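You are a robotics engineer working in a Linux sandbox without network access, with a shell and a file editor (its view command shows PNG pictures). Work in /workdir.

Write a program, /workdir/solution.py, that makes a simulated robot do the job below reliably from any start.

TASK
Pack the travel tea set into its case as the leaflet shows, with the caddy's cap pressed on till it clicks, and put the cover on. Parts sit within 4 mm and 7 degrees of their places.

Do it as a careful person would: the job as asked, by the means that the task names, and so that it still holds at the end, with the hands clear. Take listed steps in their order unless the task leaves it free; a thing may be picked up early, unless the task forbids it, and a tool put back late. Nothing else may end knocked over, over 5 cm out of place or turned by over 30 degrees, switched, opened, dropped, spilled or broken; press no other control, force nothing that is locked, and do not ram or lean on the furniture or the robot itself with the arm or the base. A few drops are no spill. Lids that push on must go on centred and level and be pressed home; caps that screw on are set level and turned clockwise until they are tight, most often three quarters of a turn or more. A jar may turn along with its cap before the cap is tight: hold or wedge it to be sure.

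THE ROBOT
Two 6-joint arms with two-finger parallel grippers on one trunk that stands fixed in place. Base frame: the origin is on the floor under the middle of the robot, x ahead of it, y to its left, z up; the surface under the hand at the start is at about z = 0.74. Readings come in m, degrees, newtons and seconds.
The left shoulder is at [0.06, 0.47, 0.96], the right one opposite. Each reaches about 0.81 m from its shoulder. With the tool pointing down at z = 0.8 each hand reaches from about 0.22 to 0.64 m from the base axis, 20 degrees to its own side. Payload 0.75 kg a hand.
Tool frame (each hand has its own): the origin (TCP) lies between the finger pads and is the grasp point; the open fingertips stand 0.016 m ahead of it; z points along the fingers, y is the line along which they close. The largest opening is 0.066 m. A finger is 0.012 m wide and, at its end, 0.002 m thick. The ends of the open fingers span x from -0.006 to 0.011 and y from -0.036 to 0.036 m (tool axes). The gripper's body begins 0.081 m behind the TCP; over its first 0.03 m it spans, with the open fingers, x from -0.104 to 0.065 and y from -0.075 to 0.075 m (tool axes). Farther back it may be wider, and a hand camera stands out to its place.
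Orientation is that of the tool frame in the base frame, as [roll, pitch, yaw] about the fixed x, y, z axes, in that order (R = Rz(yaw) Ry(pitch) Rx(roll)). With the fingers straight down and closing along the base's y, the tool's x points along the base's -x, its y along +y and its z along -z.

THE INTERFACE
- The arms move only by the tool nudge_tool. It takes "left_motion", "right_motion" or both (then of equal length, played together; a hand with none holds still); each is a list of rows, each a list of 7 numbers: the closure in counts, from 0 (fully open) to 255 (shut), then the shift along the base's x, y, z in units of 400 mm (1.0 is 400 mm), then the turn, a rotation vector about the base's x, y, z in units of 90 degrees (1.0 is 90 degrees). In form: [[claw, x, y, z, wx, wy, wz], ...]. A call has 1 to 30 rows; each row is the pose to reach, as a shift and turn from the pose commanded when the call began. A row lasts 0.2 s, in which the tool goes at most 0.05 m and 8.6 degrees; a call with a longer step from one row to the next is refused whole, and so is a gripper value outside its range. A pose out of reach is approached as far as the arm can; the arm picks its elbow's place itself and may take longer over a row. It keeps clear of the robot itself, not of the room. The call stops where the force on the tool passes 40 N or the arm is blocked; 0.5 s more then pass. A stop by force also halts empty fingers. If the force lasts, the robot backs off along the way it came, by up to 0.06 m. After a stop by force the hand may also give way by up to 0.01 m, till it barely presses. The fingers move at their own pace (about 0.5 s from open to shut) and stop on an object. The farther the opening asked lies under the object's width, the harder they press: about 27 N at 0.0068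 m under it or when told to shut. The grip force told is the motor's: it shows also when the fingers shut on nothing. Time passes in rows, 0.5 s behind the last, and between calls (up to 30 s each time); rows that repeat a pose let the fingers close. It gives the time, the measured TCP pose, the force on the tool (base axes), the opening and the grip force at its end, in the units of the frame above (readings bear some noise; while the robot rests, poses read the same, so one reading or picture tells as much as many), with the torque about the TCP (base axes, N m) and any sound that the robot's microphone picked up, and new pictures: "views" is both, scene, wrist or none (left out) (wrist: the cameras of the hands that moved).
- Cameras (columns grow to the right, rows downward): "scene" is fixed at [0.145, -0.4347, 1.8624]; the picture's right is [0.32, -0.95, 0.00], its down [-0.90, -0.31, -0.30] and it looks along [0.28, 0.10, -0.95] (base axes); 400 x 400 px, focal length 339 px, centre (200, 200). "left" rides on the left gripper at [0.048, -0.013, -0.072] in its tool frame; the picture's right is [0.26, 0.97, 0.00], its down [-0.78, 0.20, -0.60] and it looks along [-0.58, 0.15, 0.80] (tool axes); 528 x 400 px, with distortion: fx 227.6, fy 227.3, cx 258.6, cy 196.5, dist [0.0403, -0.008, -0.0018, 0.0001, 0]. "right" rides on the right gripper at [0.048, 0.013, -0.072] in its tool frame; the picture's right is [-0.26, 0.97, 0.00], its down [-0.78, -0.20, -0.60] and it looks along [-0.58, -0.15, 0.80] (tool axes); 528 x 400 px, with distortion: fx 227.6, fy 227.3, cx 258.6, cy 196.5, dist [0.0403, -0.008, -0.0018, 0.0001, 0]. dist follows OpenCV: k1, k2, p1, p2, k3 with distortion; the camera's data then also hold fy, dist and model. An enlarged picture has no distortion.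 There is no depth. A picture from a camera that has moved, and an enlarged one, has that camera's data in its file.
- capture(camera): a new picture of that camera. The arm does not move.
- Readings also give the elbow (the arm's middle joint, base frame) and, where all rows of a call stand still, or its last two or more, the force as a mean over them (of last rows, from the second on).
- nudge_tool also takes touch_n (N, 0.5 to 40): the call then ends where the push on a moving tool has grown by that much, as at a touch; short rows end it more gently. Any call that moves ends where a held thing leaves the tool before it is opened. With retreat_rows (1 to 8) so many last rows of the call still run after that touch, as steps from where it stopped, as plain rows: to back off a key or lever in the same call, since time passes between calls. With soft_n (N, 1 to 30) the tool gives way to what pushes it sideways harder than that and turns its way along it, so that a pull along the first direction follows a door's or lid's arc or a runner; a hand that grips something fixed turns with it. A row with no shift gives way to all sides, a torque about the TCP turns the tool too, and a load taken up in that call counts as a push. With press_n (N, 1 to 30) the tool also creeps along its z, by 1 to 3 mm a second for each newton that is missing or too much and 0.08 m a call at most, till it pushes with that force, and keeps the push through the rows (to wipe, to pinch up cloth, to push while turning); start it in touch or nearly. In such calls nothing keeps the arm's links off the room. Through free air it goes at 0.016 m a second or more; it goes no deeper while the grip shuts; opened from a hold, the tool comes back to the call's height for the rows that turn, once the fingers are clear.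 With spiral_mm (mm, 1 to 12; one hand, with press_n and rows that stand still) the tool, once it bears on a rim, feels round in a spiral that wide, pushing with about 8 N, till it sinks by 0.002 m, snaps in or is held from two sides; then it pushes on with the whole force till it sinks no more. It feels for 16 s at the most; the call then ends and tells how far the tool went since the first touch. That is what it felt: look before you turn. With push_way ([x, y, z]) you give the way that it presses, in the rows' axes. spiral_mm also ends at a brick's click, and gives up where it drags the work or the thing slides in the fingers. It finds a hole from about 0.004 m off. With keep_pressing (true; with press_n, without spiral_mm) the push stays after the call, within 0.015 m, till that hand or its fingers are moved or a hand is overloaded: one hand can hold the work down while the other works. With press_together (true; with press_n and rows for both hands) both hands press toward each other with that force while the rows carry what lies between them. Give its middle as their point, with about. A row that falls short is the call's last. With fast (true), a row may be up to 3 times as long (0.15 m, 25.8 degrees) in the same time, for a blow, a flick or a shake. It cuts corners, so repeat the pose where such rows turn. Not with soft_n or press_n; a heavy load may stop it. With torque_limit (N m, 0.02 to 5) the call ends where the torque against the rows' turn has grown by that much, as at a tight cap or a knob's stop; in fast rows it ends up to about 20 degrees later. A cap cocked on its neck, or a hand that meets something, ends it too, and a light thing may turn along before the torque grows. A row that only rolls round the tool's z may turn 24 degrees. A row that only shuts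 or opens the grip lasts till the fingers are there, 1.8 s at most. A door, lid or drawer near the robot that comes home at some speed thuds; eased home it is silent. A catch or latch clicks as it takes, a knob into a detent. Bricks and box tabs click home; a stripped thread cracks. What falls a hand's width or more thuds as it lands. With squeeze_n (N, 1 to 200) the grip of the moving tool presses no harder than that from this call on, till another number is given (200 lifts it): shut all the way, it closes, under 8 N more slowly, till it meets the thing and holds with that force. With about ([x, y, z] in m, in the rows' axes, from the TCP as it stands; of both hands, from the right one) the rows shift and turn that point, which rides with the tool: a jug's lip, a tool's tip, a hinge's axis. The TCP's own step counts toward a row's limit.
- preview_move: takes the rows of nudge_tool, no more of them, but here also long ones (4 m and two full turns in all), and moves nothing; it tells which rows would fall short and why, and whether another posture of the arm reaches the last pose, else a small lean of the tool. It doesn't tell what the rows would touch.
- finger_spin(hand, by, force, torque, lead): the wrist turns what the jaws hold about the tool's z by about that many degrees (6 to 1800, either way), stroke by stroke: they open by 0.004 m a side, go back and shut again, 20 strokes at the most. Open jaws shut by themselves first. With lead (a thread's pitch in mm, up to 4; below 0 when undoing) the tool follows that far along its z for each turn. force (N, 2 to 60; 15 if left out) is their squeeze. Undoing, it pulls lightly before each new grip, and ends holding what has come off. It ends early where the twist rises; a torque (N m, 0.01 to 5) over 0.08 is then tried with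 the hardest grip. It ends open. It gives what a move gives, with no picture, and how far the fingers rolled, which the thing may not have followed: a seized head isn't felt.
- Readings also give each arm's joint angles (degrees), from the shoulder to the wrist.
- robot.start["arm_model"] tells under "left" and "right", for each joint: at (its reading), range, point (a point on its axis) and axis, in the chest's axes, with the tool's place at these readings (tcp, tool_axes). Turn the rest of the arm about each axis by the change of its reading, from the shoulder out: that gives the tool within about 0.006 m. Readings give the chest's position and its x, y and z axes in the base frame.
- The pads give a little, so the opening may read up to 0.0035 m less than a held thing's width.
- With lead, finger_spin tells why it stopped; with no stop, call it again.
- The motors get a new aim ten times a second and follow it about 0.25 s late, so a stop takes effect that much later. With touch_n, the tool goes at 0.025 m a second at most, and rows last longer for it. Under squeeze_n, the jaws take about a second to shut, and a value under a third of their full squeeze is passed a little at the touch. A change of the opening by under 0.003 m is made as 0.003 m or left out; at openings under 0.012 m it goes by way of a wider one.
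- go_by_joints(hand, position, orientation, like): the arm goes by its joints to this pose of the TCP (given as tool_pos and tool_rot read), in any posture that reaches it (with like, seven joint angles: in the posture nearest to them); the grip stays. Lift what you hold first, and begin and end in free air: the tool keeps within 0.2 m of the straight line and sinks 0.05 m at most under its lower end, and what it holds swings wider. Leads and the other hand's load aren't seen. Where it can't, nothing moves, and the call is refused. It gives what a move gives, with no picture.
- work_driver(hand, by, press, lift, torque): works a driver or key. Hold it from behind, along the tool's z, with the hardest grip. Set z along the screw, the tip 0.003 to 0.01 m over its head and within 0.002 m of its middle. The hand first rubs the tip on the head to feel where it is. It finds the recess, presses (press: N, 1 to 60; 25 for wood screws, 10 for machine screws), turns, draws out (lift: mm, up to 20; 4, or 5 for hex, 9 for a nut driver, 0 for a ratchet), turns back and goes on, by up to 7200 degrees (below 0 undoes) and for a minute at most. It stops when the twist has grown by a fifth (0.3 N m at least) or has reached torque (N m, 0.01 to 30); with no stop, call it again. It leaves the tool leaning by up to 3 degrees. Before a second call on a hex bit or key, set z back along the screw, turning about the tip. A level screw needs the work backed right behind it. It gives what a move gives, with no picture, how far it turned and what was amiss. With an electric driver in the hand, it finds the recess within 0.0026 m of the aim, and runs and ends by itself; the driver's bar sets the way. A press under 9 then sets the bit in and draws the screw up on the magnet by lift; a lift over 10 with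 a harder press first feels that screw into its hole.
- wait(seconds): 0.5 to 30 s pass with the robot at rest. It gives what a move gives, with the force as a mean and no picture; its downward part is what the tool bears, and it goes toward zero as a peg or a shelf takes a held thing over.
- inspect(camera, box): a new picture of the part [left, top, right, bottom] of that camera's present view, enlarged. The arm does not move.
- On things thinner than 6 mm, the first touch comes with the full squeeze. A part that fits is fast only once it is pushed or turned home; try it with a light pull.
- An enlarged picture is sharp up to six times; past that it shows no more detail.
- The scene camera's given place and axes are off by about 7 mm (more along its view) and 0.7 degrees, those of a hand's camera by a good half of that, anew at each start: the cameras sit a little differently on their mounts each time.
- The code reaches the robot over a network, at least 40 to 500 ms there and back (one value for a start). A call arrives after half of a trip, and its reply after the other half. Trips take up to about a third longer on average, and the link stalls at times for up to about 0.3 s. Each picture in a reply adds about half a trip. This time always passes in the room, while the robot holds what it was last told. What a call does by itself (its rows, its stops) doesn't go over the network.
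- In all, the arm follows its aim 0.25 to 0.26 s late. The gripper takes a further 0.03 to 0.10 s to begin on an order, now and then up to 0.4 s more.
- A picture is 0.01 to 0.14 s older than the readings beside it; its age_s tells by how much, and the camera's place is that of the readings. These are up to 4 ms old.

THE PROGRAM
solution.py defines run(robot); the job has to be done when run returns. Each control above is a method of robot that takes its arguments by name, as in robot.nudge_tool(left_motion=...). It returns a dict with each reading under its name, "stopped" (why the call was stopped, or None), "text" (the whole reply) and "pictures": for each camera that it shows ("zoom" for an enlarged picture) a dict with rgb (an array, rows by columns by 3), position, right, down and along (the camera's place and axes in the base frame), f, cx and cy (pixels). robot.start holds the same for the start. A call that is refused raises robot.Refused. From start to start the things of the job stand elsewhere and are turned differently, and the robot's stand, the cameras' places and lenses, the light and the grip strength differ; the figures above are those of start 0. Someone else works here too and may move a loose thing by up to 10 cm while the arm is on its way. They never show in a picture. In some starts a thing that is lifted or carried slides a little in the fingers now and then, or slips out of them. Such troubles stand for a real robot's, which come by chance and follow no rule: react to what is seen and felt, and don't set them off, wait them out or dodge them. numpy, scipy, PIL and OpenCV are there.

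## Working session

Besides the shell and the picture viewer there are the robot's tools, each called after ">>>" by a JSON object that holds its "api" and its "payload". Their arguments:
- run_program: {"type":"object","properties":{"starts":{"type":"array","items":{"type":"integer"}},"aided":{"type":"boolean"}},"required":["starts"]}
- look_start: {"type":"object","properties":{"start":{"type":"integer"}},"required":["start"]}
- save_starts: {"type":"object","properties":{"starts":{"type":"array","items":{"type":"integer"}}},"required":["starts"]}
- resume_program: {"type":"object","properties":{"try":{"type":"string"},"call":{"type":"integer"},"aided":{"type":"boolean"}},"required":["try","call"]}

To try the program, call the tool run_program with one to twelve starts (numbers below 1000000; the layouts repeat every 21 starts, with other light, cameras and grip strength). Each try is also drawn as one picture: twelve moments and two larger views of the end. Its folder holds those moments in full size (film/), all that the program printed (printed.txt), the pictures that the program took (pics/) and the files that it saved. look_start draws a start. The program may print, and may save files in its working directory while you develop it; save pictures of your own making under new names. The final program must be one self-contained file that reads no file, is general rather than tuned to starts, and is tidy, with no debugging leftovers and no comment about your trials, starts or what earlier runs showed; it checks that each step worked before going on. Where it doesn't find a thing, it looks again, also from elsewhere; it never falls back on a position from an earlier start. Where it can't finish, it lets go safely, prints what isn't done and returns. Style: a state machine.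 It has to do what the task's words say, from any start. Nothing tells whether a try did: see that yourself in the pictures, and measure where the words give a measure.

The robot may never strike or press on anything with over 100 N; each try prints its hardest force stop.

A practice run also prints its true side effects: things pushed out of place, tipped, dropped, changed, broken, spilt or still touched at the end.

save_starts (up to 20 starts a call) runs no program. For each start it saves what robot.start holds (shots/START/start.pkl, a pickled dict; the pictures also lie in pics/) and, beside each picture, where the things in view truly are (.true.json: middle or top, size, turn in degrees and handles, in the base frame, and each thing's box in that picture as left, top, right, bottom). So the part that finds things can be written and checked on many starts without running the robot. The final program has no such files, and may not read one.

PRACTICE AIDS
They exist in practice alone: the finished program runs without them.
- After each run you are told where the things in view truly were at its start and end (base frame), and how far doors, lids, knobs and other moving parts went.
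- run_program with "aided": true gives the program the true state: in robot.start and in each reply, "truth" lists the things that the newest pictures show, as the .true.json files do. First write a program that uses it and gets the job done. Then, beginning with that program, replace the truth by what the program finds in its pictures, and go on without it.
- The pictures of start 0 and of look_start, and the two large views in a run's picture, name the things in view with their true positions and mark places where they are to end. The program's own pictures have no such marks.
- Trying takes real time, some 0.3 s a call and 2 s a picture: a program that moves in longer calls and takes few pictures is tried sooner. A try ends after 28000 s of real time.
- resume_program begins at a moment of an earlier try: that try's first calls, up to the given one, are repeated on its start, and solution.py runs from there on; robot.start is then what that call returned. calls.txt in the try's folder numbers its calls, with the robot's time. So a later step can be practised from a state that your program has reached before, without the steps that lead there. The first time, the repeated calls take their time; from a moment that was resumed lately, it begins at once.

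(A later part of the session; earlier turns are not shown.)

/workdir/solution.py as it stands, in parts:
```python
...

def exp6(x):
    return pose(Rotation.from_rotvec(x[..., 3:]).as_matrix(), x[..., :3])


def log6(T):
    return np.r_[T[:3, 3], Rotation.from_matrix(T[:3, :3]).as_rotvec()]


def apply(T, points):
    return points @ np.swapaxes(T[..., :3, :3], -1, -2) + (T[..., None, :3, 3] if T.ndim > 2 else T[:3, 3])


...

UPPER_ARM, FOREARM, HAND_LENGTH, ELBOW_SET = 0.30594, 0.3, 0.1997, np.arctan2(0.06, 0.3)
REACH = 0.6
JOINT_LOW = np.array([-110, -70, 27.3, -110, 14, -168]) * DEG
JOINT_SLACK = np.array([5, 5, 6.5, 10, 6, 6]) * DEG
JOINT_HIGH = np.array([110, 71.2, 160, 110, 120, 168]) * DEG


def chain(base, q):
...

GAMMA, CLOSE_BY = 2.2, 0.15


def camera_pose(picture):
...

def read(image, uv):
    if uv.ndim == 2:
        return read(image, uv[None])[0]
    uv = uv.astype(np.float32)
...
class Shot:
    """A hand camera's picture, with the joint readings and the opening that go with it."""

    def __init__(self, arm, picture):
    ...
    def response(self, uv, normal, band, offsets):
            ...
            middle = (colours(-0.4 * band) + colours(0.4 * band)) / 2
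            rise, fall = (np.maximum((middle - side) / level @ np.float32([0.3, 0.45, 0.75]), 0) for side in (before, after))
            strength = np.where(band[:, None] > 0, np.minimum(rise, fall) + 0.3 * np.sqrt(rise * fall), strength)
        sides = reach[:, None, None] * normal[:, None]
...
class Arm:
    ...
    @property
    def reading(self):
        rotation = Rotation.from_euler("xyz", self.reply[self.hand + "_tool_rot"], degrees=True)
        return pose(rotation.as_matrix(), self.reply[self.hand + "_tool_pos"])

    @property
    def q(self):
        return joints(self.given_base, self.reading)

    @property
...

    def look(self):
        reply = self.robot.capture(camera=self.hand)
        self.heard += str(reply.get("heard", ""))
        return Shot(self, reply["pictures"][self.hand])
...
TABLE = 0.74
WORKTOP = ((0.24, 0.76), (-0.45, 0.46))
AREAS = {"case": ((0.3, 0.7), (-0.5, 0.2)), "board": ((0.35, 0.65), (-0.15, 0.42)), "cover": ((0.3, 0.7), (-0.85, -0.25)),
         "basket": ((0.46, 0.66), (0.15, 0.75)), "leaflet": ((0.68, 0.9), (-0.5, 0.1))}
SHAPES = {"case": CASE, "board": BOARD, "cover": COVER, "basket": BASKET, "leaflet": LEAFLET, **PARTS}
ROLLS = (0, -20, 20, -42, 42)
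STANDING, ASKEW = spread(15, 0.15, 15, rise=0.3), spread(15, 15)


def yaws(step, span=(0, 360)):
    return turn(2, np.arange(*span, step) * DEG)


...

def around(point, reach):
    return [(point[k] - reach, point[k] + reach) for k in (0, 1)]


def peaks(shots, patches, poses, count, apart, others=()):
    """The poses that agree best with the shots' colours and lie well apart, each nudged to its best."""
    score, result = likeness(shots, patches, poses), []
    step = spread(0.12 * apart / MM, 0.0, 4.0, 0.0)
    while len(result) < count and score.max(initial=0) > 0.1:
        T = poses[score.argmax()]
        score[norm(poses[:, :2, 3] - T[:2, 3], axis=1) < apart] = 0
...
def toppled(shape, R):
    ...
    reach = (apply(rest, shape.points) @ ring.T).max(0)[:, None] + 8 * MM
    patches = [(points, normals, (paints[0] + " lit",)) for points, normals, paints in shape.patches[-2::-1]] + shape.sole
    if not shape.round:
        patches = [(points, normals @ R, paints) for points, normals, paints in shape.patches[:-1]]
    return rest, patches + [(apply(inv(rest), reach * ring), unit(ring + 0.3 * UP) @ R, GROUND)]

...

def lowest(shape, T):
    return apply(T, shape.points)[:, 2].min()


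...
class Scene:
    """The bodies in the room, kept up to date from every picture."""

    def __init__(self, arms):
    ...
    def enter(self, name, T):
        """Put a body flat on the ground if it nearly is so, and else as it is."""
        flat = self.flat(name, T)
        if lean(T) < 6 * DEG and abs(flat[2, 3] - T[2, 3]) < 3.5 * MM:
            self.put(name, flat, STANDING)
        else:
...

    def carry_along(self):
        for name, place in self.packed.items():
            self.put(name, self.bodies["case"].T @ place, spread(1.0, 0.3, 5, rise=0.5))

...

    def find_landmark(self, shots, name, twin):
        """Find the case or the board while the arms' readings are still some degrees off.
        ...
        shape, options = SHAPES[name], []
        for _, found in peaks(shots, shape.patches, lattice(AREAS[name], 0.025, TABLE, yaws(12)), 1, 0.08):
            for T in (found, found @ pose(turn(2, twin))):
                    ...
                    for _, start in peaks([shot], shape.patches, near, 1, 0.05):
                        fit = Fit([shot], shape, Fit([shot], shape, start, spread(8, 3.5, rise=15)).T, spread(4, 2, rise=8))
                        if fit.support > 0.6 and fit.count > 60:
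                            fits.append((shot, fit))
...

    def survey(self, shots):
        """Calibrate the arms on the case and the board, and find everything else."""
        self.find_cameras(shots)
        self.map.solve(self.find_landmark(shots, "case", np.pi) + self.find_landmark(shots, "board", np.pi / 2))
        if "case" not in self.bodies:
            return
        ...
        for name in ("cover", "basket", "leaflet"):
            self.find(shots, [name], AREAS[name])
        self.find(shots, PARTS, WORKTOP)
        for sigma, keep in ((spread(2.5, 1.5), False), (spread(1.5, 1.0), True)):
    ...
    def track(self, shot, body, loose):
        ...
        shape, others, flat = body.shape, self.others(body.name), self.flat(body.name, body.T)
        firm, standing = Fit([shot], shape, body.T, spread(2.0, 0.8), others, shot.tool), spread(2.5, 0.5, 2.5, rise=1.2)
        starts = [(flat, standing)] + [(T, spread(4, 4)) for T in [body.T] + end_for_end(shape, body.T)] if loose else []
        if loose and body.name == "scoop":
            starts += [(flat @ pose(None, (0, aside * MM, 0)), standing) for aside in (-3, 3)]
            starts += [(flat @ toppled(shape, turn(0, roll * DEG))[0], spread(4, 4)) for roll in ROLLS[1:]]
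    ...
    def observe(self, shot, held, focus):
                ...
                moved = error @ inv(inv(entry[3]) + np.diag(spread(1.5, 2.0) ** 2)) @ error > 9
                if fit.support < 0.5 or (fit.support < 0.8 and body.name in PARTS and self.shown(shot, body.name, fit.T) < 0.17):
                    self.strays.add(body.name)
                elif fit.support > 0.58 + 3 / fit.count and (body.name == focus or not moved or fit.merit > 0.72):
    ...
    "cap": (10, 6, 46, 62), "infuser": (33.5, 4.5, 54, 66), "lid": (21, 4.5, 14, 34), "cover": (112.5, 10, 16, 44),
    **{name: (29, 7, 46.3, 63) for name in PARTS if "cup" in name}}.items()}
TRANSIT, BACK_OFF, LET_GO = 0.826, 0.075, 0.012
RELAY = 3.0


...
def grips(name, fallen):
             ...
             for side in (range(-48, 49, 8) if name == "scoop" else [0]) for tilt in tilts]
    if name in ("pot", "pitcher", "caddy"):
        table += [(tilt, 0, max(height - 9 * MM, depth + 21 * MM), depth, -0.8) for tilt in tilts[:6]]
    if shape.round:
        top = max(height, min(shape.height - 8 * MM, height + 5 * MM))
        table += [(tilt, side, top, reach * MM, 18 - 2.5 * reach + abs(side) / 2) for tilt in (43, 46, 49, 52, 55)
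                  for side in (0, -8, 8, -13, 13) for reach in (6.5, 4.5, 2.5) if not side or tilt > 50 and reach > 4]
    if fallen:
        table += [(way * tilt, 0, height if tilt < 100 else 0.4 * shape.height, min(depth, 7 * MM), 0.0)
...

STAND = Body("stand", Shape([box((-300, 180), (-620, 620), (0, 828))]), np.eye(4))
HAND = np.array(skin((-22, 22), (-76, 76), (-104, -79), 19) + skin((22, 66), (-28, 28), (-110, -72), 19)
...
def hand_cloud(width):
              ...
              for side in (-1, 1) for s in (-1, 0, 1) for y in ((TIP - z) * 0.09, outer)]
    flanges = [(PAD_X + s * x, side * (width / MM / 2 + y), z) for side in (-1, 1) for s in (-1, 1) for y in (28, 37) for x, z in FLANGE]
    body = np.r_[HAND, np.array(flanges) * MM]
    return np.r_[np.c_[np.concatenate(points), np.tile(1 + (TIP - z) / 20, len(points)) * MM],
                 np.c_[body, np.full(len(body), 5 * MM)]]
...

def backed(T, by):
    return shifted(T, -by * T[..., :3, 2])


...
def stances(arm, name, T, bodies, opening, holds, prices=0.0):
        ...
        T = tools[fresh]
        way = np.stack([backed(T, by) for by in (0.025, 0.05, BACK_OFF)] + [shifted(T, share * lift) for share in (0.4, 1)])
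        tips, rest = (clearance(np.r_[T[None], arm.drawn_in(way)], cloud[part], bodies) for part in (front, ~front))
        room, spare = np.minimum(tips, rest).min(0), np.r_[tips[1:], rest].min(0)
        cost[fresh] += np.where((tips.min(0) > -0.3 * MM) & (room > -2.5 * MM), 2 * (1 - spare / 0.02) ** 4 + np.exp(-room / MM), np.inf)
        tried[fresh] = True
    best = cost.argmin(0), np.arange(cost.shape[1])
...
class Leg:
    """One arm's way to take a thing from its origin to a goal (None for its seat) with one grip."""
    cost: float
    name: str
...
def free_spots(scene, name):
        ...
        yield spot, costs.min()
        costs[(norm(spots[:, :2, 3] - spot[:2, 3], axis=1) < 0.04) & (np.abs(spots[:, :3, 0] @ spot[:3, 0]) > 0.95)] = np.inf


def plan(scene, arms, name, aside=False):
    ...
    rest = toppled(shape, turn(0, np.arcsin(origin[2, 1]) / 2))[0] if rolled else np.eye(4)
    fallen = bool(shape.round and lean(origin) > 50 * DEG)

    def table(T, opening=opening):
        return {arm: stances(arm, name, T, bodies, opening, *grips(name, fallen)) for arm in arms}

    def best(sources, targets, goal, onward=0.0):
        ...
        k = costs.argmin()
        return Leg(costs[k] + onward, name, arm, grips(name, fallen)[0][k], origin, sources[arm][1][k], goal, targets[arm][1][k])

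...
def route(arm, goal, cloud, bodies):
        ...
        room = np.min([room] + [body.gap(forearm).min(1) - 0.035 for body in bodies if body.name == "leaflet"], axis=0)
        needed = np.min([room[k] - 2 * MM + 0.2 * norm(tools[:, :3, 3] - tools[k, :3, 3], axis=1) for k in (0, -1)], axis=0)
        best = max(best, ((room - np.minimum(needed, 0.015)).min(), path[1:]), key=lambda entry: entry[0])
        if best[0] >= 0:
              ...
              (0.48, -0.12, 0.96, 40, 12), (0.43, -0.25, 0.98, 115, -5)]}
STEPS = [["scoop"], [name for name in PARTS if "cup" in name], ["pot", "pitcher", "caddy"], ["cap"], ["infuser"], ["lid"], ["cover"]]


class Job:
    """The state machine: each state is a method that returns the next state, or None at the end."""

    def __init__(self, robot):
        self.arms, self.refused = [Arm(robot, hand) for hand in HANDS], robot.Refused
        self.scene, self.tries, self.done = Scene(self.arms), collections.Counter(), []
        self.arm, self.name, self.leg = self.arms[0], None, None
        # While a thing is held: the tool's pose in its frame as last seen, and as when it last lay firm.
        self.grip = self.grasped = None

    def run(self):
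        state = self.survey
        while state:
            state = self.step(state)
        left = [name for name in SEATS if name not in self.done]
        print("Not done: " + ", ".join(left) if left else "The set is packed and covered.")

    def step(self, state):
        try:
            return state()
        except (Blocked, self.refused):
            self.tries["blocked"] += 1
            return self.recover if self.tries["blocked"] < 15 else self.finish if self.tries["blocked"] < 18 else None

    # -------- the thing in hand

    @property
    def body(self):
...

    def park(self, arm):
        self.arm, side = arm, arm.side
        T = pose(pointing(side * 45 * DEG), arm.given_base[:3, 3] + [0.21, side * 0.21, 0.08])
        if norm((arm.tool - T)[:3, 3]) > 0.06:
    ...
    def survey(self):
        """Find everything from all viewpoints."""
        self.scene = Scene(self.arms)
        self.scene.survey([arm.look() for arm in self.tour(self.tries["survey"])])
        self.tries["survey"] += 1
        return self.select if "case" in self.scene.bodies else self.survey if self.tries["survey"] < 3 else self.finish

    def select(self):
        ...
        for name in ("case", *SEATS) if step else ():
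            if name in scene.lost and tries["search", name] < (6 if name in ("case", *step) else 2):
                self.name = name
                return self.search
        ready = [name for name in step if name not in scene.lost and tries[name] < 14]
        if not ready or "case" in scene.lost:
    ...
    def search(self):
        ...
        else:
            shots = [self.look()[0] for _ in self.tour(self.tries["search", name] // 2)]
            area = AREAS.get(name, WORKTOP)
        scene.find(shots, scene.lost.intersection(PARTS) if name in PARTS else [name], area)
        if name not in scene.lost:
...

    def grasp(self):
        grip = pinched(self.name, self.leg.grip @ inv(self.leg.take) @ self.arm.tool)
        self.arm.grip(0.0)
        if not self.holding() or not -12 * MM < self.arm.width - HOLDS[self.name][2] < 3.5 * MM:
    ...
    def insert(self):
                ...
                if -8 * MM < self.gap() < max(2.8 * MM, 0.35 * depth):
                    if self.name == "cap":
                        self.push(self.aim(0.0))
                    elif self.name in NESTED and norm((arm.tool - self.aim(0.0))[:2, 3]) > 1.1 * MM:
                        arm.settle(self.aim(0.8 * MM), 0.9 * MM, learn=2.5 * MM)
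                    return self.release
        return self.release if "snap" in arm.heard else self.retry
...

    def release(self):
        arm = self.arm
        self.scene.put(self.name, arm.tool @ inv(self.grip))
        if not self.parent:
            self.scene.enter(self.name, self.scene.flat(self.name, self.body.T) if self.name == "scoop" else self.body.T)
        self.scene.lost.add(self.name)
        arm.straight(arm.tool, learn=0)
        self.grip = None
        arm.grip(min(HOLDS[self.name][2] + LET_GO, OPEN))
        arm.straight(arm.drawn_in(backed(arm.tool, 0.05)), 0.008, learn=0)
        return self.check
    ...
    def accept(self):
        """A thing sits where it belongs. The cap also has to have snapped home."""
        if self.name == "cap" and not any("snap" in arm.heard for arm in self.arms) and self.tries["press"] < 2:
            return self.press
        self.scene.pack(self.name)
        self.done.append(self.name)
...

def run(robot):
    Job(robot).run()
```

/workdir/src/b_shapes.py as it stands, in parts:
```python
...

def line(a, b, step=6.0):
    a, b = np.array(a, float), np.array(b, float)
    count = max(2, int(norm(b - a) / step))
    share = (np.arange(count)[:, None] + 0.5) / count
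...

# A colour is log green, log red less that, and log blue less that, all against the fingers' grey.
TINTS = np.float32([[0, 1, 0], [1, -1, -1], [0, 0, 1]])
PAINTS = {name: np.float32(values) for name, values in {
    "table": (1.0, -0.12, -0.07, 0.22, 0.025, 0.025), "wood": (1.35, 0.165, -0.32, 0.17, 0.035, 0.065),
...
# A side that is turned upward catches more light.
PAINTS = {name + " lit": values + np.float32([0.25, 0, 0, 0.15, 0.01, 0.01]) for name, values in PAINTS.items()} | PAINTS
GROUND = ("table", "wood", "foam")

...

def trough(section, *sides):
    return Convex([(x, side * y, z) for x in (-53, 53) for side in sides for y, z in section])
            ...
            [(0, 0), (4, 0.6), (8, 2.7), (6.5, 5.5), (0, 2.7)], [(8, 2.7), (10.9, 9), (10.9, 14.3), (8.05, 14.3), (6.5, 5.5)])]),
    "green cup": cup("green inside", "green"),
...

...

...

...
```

```bash
cd /workdir && python build.py && cp solution.py /workdir/sol_pretidy.py && cp -r src src_pretidy && cat > tools/replay.py <<'EOF'
# replay.py SOLUTION RUN OUT : feed a run's logged replies to a program and record its commands
import sys,pickle,glob,os,importlib.util,numpy as np,cv2,time
sol,run,out=sys.argv[1:4]
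d='/workdir/runs/'+run; log,_=pickle.load(open(d+'/log.pkl','rb'))
fs=[f for f in sorted(glob.glob(d+'/pics/*.png'),key=lambda f:int(os.path.basename(f).split('_')[0])) if not os.path.basename(f).startswith('000')]
files=dict(zip([i for i,e in enumerate(log) if e['name']=='capture'],fs))
class End(BaseException): pass
class Robot:
    class Refused(Exception): pass
    start=log[0]['out']; i=0; cmds=[]; worst=0
    def __getattr__(s,name):
        def call(**k):
            s.i+=1
            if s.i>=len(log) or log[s.i]['name']!=name or set(log[s.i]['args'])!=set(k): raise End()
            o=dict(log[s.i]['out']); s.cmds.append((name,k))
            if name=='capture':
                c=k['camera']; o['pictures']={c:dict(o['pictures'][c],rgb=cv2.imread(files[s.i])[...,::-1].copy())}
            return o
        return call
spec=importlib.util.spec_from_file_location('s',sol); m=importlib.util.module_from_spec(spec); sys.modules['s']=m; spec.loader.exec_module(m)
r=Robot(); t=time.time()
try: m.run(r)
except End: print('left the log')
print(run,'calls',len(r.cmds),'of',len(log)-1,'%.0fs'%(time.time()-t)); pickle.dump(r.cmds,open(out,'wb'))
EOF
(python tools/replay.py sol_pretidy.py 025_start1 /tmp/a1.pkl & python tools/replay.py sol_pretidy.py 025_start16 /tmp/a16.pkl; wait)
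```

```text
1911 lines
left the log
025_start16 calls 523 of 563 141s
The set is packed and covered.
025_start1 calls 572 of 572 148s
```

```bash
cd /workdir/tools && cat > /tmp/e2.py <<'EOF'
from ed import sub
# ---- a_core
sub('a_core','''def exp6(x):
''','''def exp6(x):
    """The pose for a shift and a rotation vector."""
''')
sub('a_core','''def log6(T):
''','''def log6(T):
    """The shift and the rotation vector of a pose."""
''')
sub('a_core','''def apply(T, points):
''','''def apply(T, points):
    """Points carried by a pose, or by each of a stack of poses."""
''')
sub('a_core','''UPPER_ARM, FOREARM, HAND_LENGTH, ELBOW_SET = 0.30594, 0.3, 0.1997, np.arctan2(0.06, 0.3)
REACH = 0.6
JOINT_LOW = np.array([-110, -70, 27.3, -110, 14, -168]) * DEG
JOINT_SLACK = np.array([5, 5, 6.5, 10, 6, 6]) * DEG
JOINT_HIGH = np.array([110, 71.2, 160, 110, 120, 168]) * DEG
''','''UPPER_ARM, FOREARM, HAND_LENGTH, ELBOW_SET = 0.30594, 0.3, 0.1997, np.arctan2(0.06, 0.3)
REACH = 0.6  # from the shoulder to the wrist
# Plans keep within these joint angles; corrections may pass them by the slack.
JOINT_LOW = np.array([-110, -70, 27.3, -110, 14, -168]) * DEG
JOINT_HIGH = np.array([110, 71.2, 160, 110, 120, 168]) * DEG
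JOINT_SLACK = np.array([5, 5, 6.5, 10, 6, 6]) * DEG
''')
# ---- b_shapes
sub('b_shapes','''def line(a, b, step=6.0):
''','''def line(a, b, step=6.0):
    """Edge samples from one point to another."""
''')
sub('b_shapes','''# A colour is log green, log red less that, and log blue less that, all against the fingers' grey.
''','''# A colour is log green, log red less that, and log blue less that, all against the fingers' grey.
# A paint is a mean colour and its standard deviations.
''')
sub('b_shapes','''PAINTS = {name + " lit": values + np.float32([0.25, 0, 0, 0.15, 0.01, 0.01]) for name, values in PAINTS.items()} | PAINTS
''','''LIT = np.float32([0.25, 0, 0, 0.15, 0.01, 0.01])
PAINTS = {name + " lit": values + LIT for name, values in PAINTS.items()} | PAINTS
''')
s=open('/workdir/src/b_shapes.py').read()
a=s.index('def trough('); b=s.index('    "green cup": cup(')
s=s[:a]+'''def scoop():
    """A trough with open ends. Its sections are (y, z) points of one half."""
    def trough(section, *sides):
        return Convex([(x, side * y, z) for x in (-53, 53) for side in sides for y, z in section])

    hull = [(0, 0), (4, 0.6), (8, 2.7), (10.4, 7), (10.9, 11), (10.9, 14.3)]
    bed = [(0, 0), (4, 0.6), (8, 2.7), (6.5, 5.5), (0, 2.7)]
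    wall = [(8, 2.7), (10.9, 9), (10.9, 14.3), (8.05, 14.3), (6.5, 5.5)]
    end = [((0, 2.7), (3.3, 3.1)), ((3.3, 3.1), (6.5, 5.5)), ((6.5, 5.5), (8.05, 11)), ((8.05, 14.3), (10.9, 14.3))]
    edges = [line((-52, y, 14.3), (52, y, 14.3), 4) for y in (-10.9, -8.05, 8.05, 10.9)]
    edges += [line((x, side * a[0], a[1]), (x, side * b[0], b[1]), 1.2)
              for x in (-53, 53) for side in (-1, 1) for a, b in end]
    patches = [spots(itertools.product(range(-30, 31, 12), (-5, 5), [8]), "scoop"),
               spots(itertools.product((-47, 47), (-5, 0, 5), [6]), "scoop"),
               frame(62, 21, 4, *GROUND, step=14, out=0.5)]
    return Shape([trough(hull, -1, 1)], edges, [(0, 90, -1, 13.8)], patches,
                 walls=[trough(part, side) for side in (-1, 1) for part in (bed, wall)])


def leaflet():
    """A folded card that stands like a tent, with its face toward -x."""
    def face(places):
        return spots([(-96.5 + 0.364 * z, y, z) for y, z in places], "paper", normal=(-0.94, 0, 0.34))

    beside = [(-108, y, 0) for y in range(-200, 201, 25)] + [(x, y, 0) for x in (-90, -70) for y in (-230, 230)]
    patches = [face(itertools.product(range(-195, 196, 30), (8, 50))),
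               face(itertools.product((-200, 200), range(20, 200, 30))), spots(beside, "table")]
    tent = Convex([(x, y, z) for y in (-210, 210) for x, z in ((-96.5, 0), (96.5, 0), (0, 265))])
    return Shape([tent], patches=patches)


PARTS = {
    "scoop": scoop(),
'''+s[b:]
a=s.index('LEAFLET = Shape('); b=s.index('\n# Where each thing belongs')
s=s[:a]+'LEAFLET = leaflet()\n'+s[b:]
open('/workdir/src/b_shapes.py','w').write(s)
sub('b_shapes','''(28.45, 44.9)], 26.95, 1.05, "clay inside", "clay", "bare clay"),''','''(28.45, 44.9)],
                  26.95, 1.05, "clay inside", "clay", "bare clay"),''')
sub('b_shapes','''(24.95, 59.1)], 23.8, 1.2, "cream inside", "cream"),''','''(24.95, 59.1)],
                      23.8, 1.2, "cream inside", "cream"),''')
sub('b_shapes','''FOAM, FLOOR = 25.0, 10.0
''','''# The case as the leaflet shows it: heights of its foam and its floor, and x, y and radius of each pocket.
FOAM, FLOOR = 25.0, 10.0
''')
sub('b_shapes','''for x, y, _ in list(POCKETS.values())[4:] for i, j in ((-7, 0), (7, 0), (0, 7), (0, -7))], "wood"),''','''for x, y, _ in map(POCKETS.get, TALL)
            for i, j in ((-7, 0), (7, 0), (0, 7), (0, -7))], "wood"),''')
sub('b_shapes','''
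# The case as the leaflet shows it''','''CUPS, TALL = ("green cup", "blue cup", "white cup", "black cup"), ("pot", "pitcher", "caddy")

# The case as the leaflet shows it''')
sub('b_shapes','''PAD_X, TIP = 2.4, 17.0
FLANGE = ((11.5, -29.5), (16, -37), (17, -47), (17, -70))
''','''# A finger in the tool frame: the x of its middle, the z of its tip, and the corners of its blade and its flange.
PAD_X, TIP = 2.4, 17.0
BLADE = ((5.1, 0, TIP), (5.1, 2.5, TIP), (13.5, 17.5, -21), (27, 6, -47), (19, 25, -47), (22, 8, -75), (20, 27, -75))
FLANGE = ((11.5, -29.5), (16, -37), (17, -47), (17, -70))
''')
sub('b_shapes','''for x, y, z in (
            (5.1, 0, TIP), (5.1, 2.5, TIP), (13.5, 17.5, -21), (27, 6, -47), (19, 25, -47), (22, 8, -75), (20, 27, -75))]))''','''for x, y, z in BLADE]))''')
sub('b_shapes','''1.0), line(corner(5.1, 2.5, TIP)''','''1.0),
                  line(corner(5.1, 2.5, TIP)''')
sub('b_shapes','''    tops = [(apply(body.T, points), normals, paints) for body in shape.contents[:5] for points, normals, paints in body.shape.patches[:1]]
''','''    tops = [(apply(body.T, points), normals, paints) for body in shape.contents if body.name in ("scoop", *CUPS)
            for points, normals, paints in body.shape.patches[:1]]
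''')
# ---- c_view
sub('c_view','''def read(image, uv):
''','''def read(image, uv):
    """An image's values at pixel places."""
''')
sub('c_view','''            rise, fall = (np.maximum((middle - side) / level @ np.float32([0.3, 0.45, 0.75]), 0) for side in (before, after))
''','''            rise, fall = (np.maximum((middle - side) / level @ LIP_LIGHT, 0) for side in (before, after))
''')
sub('c_view','''GAMMA, CLOSE_BY = 2.2, 0.15
''','''GAMMA, CLOSE_BY = 2.2, 0.15
LIP_LIGHT = np.float32([0.3, 0.45, 0.75])  # how much red, green and blue tell a lip from what is beside it
''')
sub('c_view','''    """A hand camera's picture, with the joint readings and the opening that go with it."""''','''    """A hand camera's picture, with the joint readings and the opening that go with it.
    play is how far the joints were off their readings in this one shot."""''')
# ---- e_arm
sub('e_arm','''    def reading(self):
''','''    def reading(self):
        """Where the robot says the tool is."""
''')
sub('e_arm','''    def q(self):
''','''    def q(self):
        """The joint angles that go with the reading."""
''')
sub('e_arm','''    def look(self):
''','''    def look(self):
        """A new shot from this hand's camera."""
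''')
# ---- f_find
sub('f_find','''WORKTOP = ((0.24, 0.76), (-0.45, 0.46))
AREAS = {"case": ((0.3, 0.7), (-0.5, 0.2)), "board": ((0.35, 0.65), (-0.15, 0.42)), "cover": ((0.3, 0.7), (-0.85, -0.25)),
         "basket": ((0.46, 0.66), (0.15, 0.75)), "leaflet": ((0.68, 0.9), (-0.5, 0.1))}
''','''# Ranges of x and y in which things are looked for first.
WORKTOP = ((0.24, 0.76), (-0.45, 0.46))
AREAS = {"case": ((0.3, 0.7), (-0.5, 0.2)), "board": ((0.35, 0.65), (-0.15, 0.42)),
         "cover": ((0.3, 0.7), (-0.85, -0.25)), "basket": ((0.46, 0.66), (0.15, 0.75)),
         "leaflet": ((0.68, 0.9), (-0.5, 0.1))}
''')
sub('f_find','''ROLLS = (0, -20, 20, -42, 42)
''','''ROLLS = (0, -20, 20, -42, 42)  # how the scoop may lie
''')
sub('f_find','''def yaws(step, span=(0, 360)):
''','''def yaws(step, span=(0, 360)):
    """Rotations about the vertical, every so many degrees."""
''')
sub('f_find','''def around(point, reach):
    return [(point[k] - reach, point[k] + reach) for k in (0, 1)]
''','''def around(point, reach):
    """Ranges of x and y round a point."""
    return [(point[k] - reach, point[k] + reach) for k in (0, 1)]


def search_area(name, misses):
    """Where to look for a thing: farther to the sides each time that it has been missed."""
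    x, (right, left) = AREAS.get(name, WORKTOP)
    return x, (right - 0.2 * misses, left + 0.2 * misses)
''')
sub('f_find','''    patches = [(points, normals, (paints[0] + " lit",)) for points, normals, paints in shape.patches[-2::-1]] + shape.sole
    if not shape.round:
        patches = [(points, normals @ R, paints) for points, normals, paints in shape.patches[:-1]]
    return rest, patches + [''','''    if shape.round:
        patches = [(points, normals, (paints[0] + " lit",)) for points, normals, paints in shape.patches[-2::-1]]
    else:
        patches = [(points, normals @ R, paints) for points, normals, paints in shape.patches[:-1]]
    return rest, patches + shape.sole + [''')
sub('f_find','''def lowest(shape, T):
''','''def lowest(shape, T):
    """The height of a shape's lowest point."""
''')
sub('f_find','''    """The bodies in the room, kept up to date from every picture."""
''','''    """The bodies in the room, kept up to date from every picture. packed holds the places of the things
    in the case, lost names what has to be looked for, and strays what did not fit in the last shot."""
''')
sub('f_find','''    def carry_along(self):
''','''    def carry_along(self):
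        """Keep what is packed in its place in the case."""
''')
sub('f_find','''    def find_landmark(self, shots, name, twin):''','''    def find_landmark(self, shots, name, area, twin):''')
sub('f_find','lattice(AREAS[name], 0.025, TABLE','lattice(area, 0.025, TABLE')
sub('f_find','''                        fit = Fit([shot], shape, Fit([shot], shape, start, spread(8, 3.5, rise=15)).T, spread(4, 2, rise=8))
''','''                        rough = Fit([shot], shape, start, spread(8, 3.5, rise=15))
                        fit = Fit([shot], shape, rough.T, spread(4, 2, rise=8))
''')
sub('f_find','''        flat = self.flat(name, T)
        options = [rated(T, spread(6, 9), 0.87) if tipped else rated(flat, spread(15 if name == "basket" else 5, 0.3, 6, rise=0.7), 1.0)]
''','''        flat, standing = self.flat(name, T), spread(15 if name == "basket" else 5, 0.3, 6, rise=0.7)
        options = [rated(T, spread(6, 9), 0.87) if tipped else rated(flat, standing, 1.0)]
''')
sub('f_find','''    def survey(self, shots):
        """Calibrate the arms on the case and the board, and find everything else."""
        self.find_cameras(shots)
        self.map.solve(self.find_landmark(shots, "case", np.pi) + self.find_landmark(shots, "board", np.pi / 2))
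''','''    def survey(self, shots, misses):
        """Calibrate the arms on the case and the board, and find everything else."""
        self.find_cameras(shots)
        self.map.solve([entry for name, twin in (("case", np.pi), ("board", np.pi / 2))
                        for entry in self.find_landmark(shots, name, search_area(name, misses), twin)])
''')
sub('f_find','''            self.find(shots, [name], AREAS[name])
''','''            self.find(shots, [name], search_area(name, misses))
''')
sub('f_find','''        firm, standing = Fit([shot], shape, body.T, spread(2.0, 0.8), others, shot.tool), spread(2.5, 0.5, 2.5, rise=1.2)
        starts = [(flat, standing)] + [(T, spread(4, 4)) for T in [body.T] + end_for_end(shape, body.T)] if loose else []
        if loose and body.name == "scoop":
''','''        firm = Fit([shot], shape, body.T, spread(2.0, 0.8), others, shot.tool)
        starts, standing = [], spread(2.5, 0.5, 2.5, rise=1.2)
        if loose:
            starts += [(flat, standing)] + [(T, spread(4, 4)) for T in [body.T] + end_for_end(shape, body.T)]
        if loose and body.name == "scoop":
''')
sub('f_find','''                if fit.support < 0.5 or (fit.support < 0.8 and body.name in PARTS and self.shown(shot, body.name, fit.T) < 0.17):
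''','''                doubtful = fit.support < 0.8 and body.name in PARTS
                if fit.support < 0.5 or (doubtful and self.shown(shot, body.name, fit.T) < 0.17):
''')
# ---- g_plan
sub('g_plan','''for name in PARTS if "cup" in name}}.items()}
TRANSIT, BACK_OFF, LET_GO = 0.826, 0.075, 0.012
RELAY = 3.0
''','''for name in CUPS}}.items()}
TRANSIT = TABLE + 0.086  # the height that clears all the parts, packed or not
BACK_OFF = 0.075  # how far from a thing the hand begins to go straight in
LET_GO = 0.012  # how far the fingers open to let go
RELAY = 3.0  # the cost of setting a thing down on the way
''')
sub('g_plan','if name in ("pot", "pitcher", "caddy"):','if name in TALL:')
sub('g_plan','''STAND = Body(''','''# The robot's own stand, and points on the hand behind the fingers.
STAND = Body(''')
sub('g_plan','''    flanges = [(PAD_X + s * x, side * (width / MM / 2 + y), z) for side in (-1, 1) for s in (-1, 1) for y in (28, 37) for x, z in FLANGE]
''','''    flanges = [(PAD_X + s * x, side * (width / MM / 2 + y), z)
               for side in (-1, 1) for s in (-1, 1) for y in (28, 37) for x, z in FLANGE]
''')
sub('g_plan','''def backed(T, by):
''','''def backed(T, by):
    """Tool poses drawn back along the fingers."""
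''')
sub('g_plan','''        way = np.stack([backed(T, by) for by in (0.025, 0.05, BACK_OFF)] + [shifted(T, share * lift) for share in (0.4, 1)])
        tips, rest = (clearance(np.r_[T[None], arm.drawn_in(way)], cloud[part], bodies) for part in (front, ~front))
        room, spare = np.minimum(tips, rest).min(0), np.r_[tips[1:], rest].min(0)
        cost[fresh] += np.where((tips.min(0) > -0.3 * MM) & (room > -2.5 * MM), 2 * (1 - spare / 0.02) ** 4 + np.exp(-room / MM), np.inf)
''','''        way = [backed(T, by) for by in (0.025, 0.05, BACK_OFF)] + [shifted(T, share * lift) for share in (0.4, 1)]
        way = np.r_[T[None], arm.drawn_in(np.stack(way))]
        tips, rest = (clearance(way, cloud[part], bodies) for part in (front, ~front))
        room, spare = np.minimum(tips, rest).min(0), np.r_[tips[1:], rest].min(0)
        free = (tips.min(0) > -0.3 * MM) & (room > -2.5 * MM)
        cost[fresh] += np.where(free, 2 * (1 - spare / 0.02) ** 4 + np.exp(-room / MM), np.inf)
''')
sub('g_plan','''    """One arm's way to take a thing from its origin to a goal (None for its seat) with one grip."""''','''    """One arm's way to take a thing from its origin to a goal (None for its seat) with one grip.
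    take and leave are the tool's poses at the two ends."""''')
sub('g_plan','''        costs[(norm(spots[:, :2, 3] - spot[:2, 3], axis=1) < 0.04) & (np.abs(spots[:, :3, 0] @ spot[:3, 0]) > 0.95)] = np.inf
''','''        near = norm(spots[:, :2, 3] - spot[:2, 3], axis=1) < 0.04
        costs[near & (np.abs(spots[:, :3, 0] @ spot[:3, 0]) > 0.95)] = np.inf
''')
sub('g_plan','''    fallen = bool(shape.round and lean(origin) > 50 * DEG)

    def table(T, opening=opening):
        return {arm: stances(arm, name, T, bodies, opening, *grips(name, fallen)) for arm in arms}
''','''    holds, prices = grips(name, fallen := bool(shape.round and lean(origin) > 50 * DEG))

    def table(T, opening=opening):
        return {arm: stances(arm, name, T, bodies, opening, holds, prices) for arm in arms}
''')
sub('g_plan','''    holds, prices = grips(name, fallen := bool(shape.round and lean(origin) > 50 * DEG))
''','''    fallen = bool(shape.round and lean(origin) > 50 * DEG)
    holds, prices = grips(name, fallen)
''')
sub('g_plan','arm, grips(name, fallen)[0][k], origin','arm, holds[k], origin')
sub('g_plan','''        needed = np.min([room[k] - 2 * MM + 0.2 * norm(tools[:, :3, 3] - tools[k, :3, 3], axis=1) for k in (0, -1)], axis=0)
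''','''        places = tools[:, :3, 3]
        needed = np.minimum(*(room[k] - 2 * MM + 0.2 * norm(places - places[k], axis=1) for k in (0, -1)))
''')
# ---- h_job
sub('h_job','''STEPS = [["scoop"], [name for name in PARTS if "cup" in name], ["pot", "pitcher", "caddy"], ["cap"], ["infuser"], ["lid"], ["cover"]]
''','''# The leaflet's steps. Within one of them the order is free.
STEPS = [["scoop"], CUPS, TALL, ["cap"], ["infuser"], ["lid"], ["cover"]]
MOST_LEGS, MOST_SEARCHES, MOST_SURVEYS, MOST_PRESSES, MOST_STOPS = 14, 6, 3, 2, 15
''')
sub('h_job','''    """The state machine: each state is a method that returns the next state, or None at the end."""
''','''    """The state machine: each state is a method that returns the next state, or None at the end.

    After the survey, each leg goes select, (preview), approach, grasp, carry, line_up, insert or
    set_down, release, check and back to select, which accepts a thing once it is seen in its seat.
    search, make_room, withdraw, retry, press and recover put right what a check finds amiss.
    """
''')
sub('h_job','''        self.grip = self.grasped = None

    def run(self):''','''        self.grip = self.grasped = None
        self.unclicked = False

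    def run(self):''')
sub('h_job','''        left = [name for name in SEATS if name not in self.done]
''','''        left = [name for name in SEATS if name not in self.done] + ["the cap's click"] * self.unclicked
''')
sub('h_job','''    def step(self, state):
        try:
            return state()
        except (Blocked, self.refused):
            self.tries["blocked"] += 1
            return self.recover if self.tries["blocked"] < 15 else self.finish if self.tries["blocked"] < 18 else None
''','''    def step(self, state):
        """Run a state. A stop leads to recover, and too many of them to the end."""
        try:
            return state()
        except (Blocked, self.refused):
            self.tries["blocked"] += 1
            if self.tries["blocked"] < MOST_STOPS:
                return self.recover
            return self.finish if self.tries["blocked"] < MOST_STOPS + 3 else None
''')
sub('h_job','''    def park(self, arm):
''','''    def park(self, arm):
        """Take a hand up and out to its own side."""
''')
sub('h_job','''        self.scene = Scene(self.arms)
        self.scene.survey([arm.look() for arm in self.tour(self.tries["survey"])])
        self.tries["survey"] += 1
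        return self.select if "case" in self.scene.bodies else self.survey if self.tries["survey"] < 3 else self.finish
''','''        self.scene, misses = Scene(self.arms), self.tries["survey"]
        self.scene.survey([arm.look() for arm in self.tour(misses)], misses)
        self.tries["survey"] += 1
        if "case" in self.scene.bodies:
            return self.select
        return self.survey if self.tries["survey"] < MOST_SURVEYS else self.finish
''')
sub('h_job','< (6 if name in ("case", *step) else 2):','< (MOST_SEARCHES if name in ("case", *step) else 2):')
sub('h_job','tries[name] < 14]','tries[name] < MOST_LEGS]')
sub('h_job','''            shots = [self.look()[0] for _ in self.tour(self.tries["search", name] // 2)]
            area = AREAS.get(name, WORKTOP)
''','''            tours = self.tries["search", name] // 2
            shots = [self.look()[0] for _ in self.tour(tours)]
            area = search_area(name, max(tours - 1, 0))
''')
sub('h_job','''    def grasp(self):
''','''    def grasp(self):
        """Shut the fingers, and check by their opening that they hold the thing."""
''')
sub('h_job','''    def release(self):
        arm = self.arm
        self.scene.put(self.name, arm.tool @ inv(self.grip))
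        if not self.parent:
            self.scene.enter(self.name, self.scene.flat(self.name, self.body.T) if self.name == "scoop" else self.body.T)
        self.scene.lost.add(self.name)
''','''    def release(self):
        """Ease off, let go and back away."""
        arm, scene, name = self.arm, self.scene, self.name
        scene.put(name, arm.tool @ inv(self.grip))
        if not self.parent:
            scene.enter(name, scene.flat(name, self.body.T) if name == "scoop" else self.body.T)
        scene.lost.add(name)
''')
sub('h_job','''        arm.grip(min(HOLDS[self.name][2] + LET_GO, OPEN))
        arm.straight(arm.drawn_in(backed(arm.tool, 0.05))''','''        arm.grip(min(HOLDS[name][2] + LET_GO, OPEN))
        arm.straight(arm.drawn_in(backed(arm.tool, 0.05))''')
sub('h_job','''        if self.name == "cap" and not any("snap" in arm.heard for arm in self.arms) and self.tries["press"] < 2:
            return self.press
''','''        if self.name == "cap":
            self.unclicked = not any("snap" in arm.heard for arm in self.arms)
            if self.unclicked and self.tries["press"] < MOST_PRESSES:
                return self.press
''')
sub('h_job','''def run(robot):
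    Job(robot).run()''','''def run(robot):
    """Do the job, and print how it has ended."""
    Job(robot).run()''')
sub('/workdir/tools/q3.py','S.survey(shots)','S.survey(shots,0)')
EOF
PYTHONPATH=. python /tmp/e2.py && cd .. && python build.py && awk 'length>120{print FILENAME":"FNR": "$0}' src/*.py; cp solution.py /tmp/tidy.py; (python tools/replay.py /tmp/tidy.py 025_start1 /tmp/b1.pkl & python tools/replay.py /tmp/tidy.py 025_start16 /tmp/b16.pkl; wait); cat > tools/cmp.py <<'EOF'
import pickle,sys,numpy as np
for a,b in zip(sys.argv[1::2],sys.argv[2::2]):
    A,B=pickle.load(open(a,'rb')),pickle.load(open(b,'rb')); w=0
    for i,((n,k),(m,l)) in enumerate(zip(A,B)):
        if n=='nudge_tool':
            x,y=np.array(list(k.values())[0]),np.array(list(l.values())[0]); d=np.abs(x-y).max() if x.shape==y.shape else 9
            if d>1e-4 and w<=1e-4: print('first diff',i,d)
            w=max(w,d)
    print(len(A),len(B),'worst',w)
EOF
python tools/cmp.py /tmp/a1.pkl /tmp/b1.pkl /tmp/a16.pkl /tmp/b16.pkl
```

```text
1996 lines
left the log
025_start16 calls 523 of 563 155s
The set is packed and covered.
025_start1 calls 572 of 572 161s
572 572 worst 0
523 523 worst 0
```

```bash
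cd /workdir && cp -r src src_028 && python build.py dev "stops=4, blocked=14, calls=1400, cpu=900, wall=3400"
```

```text
2107 lines
```

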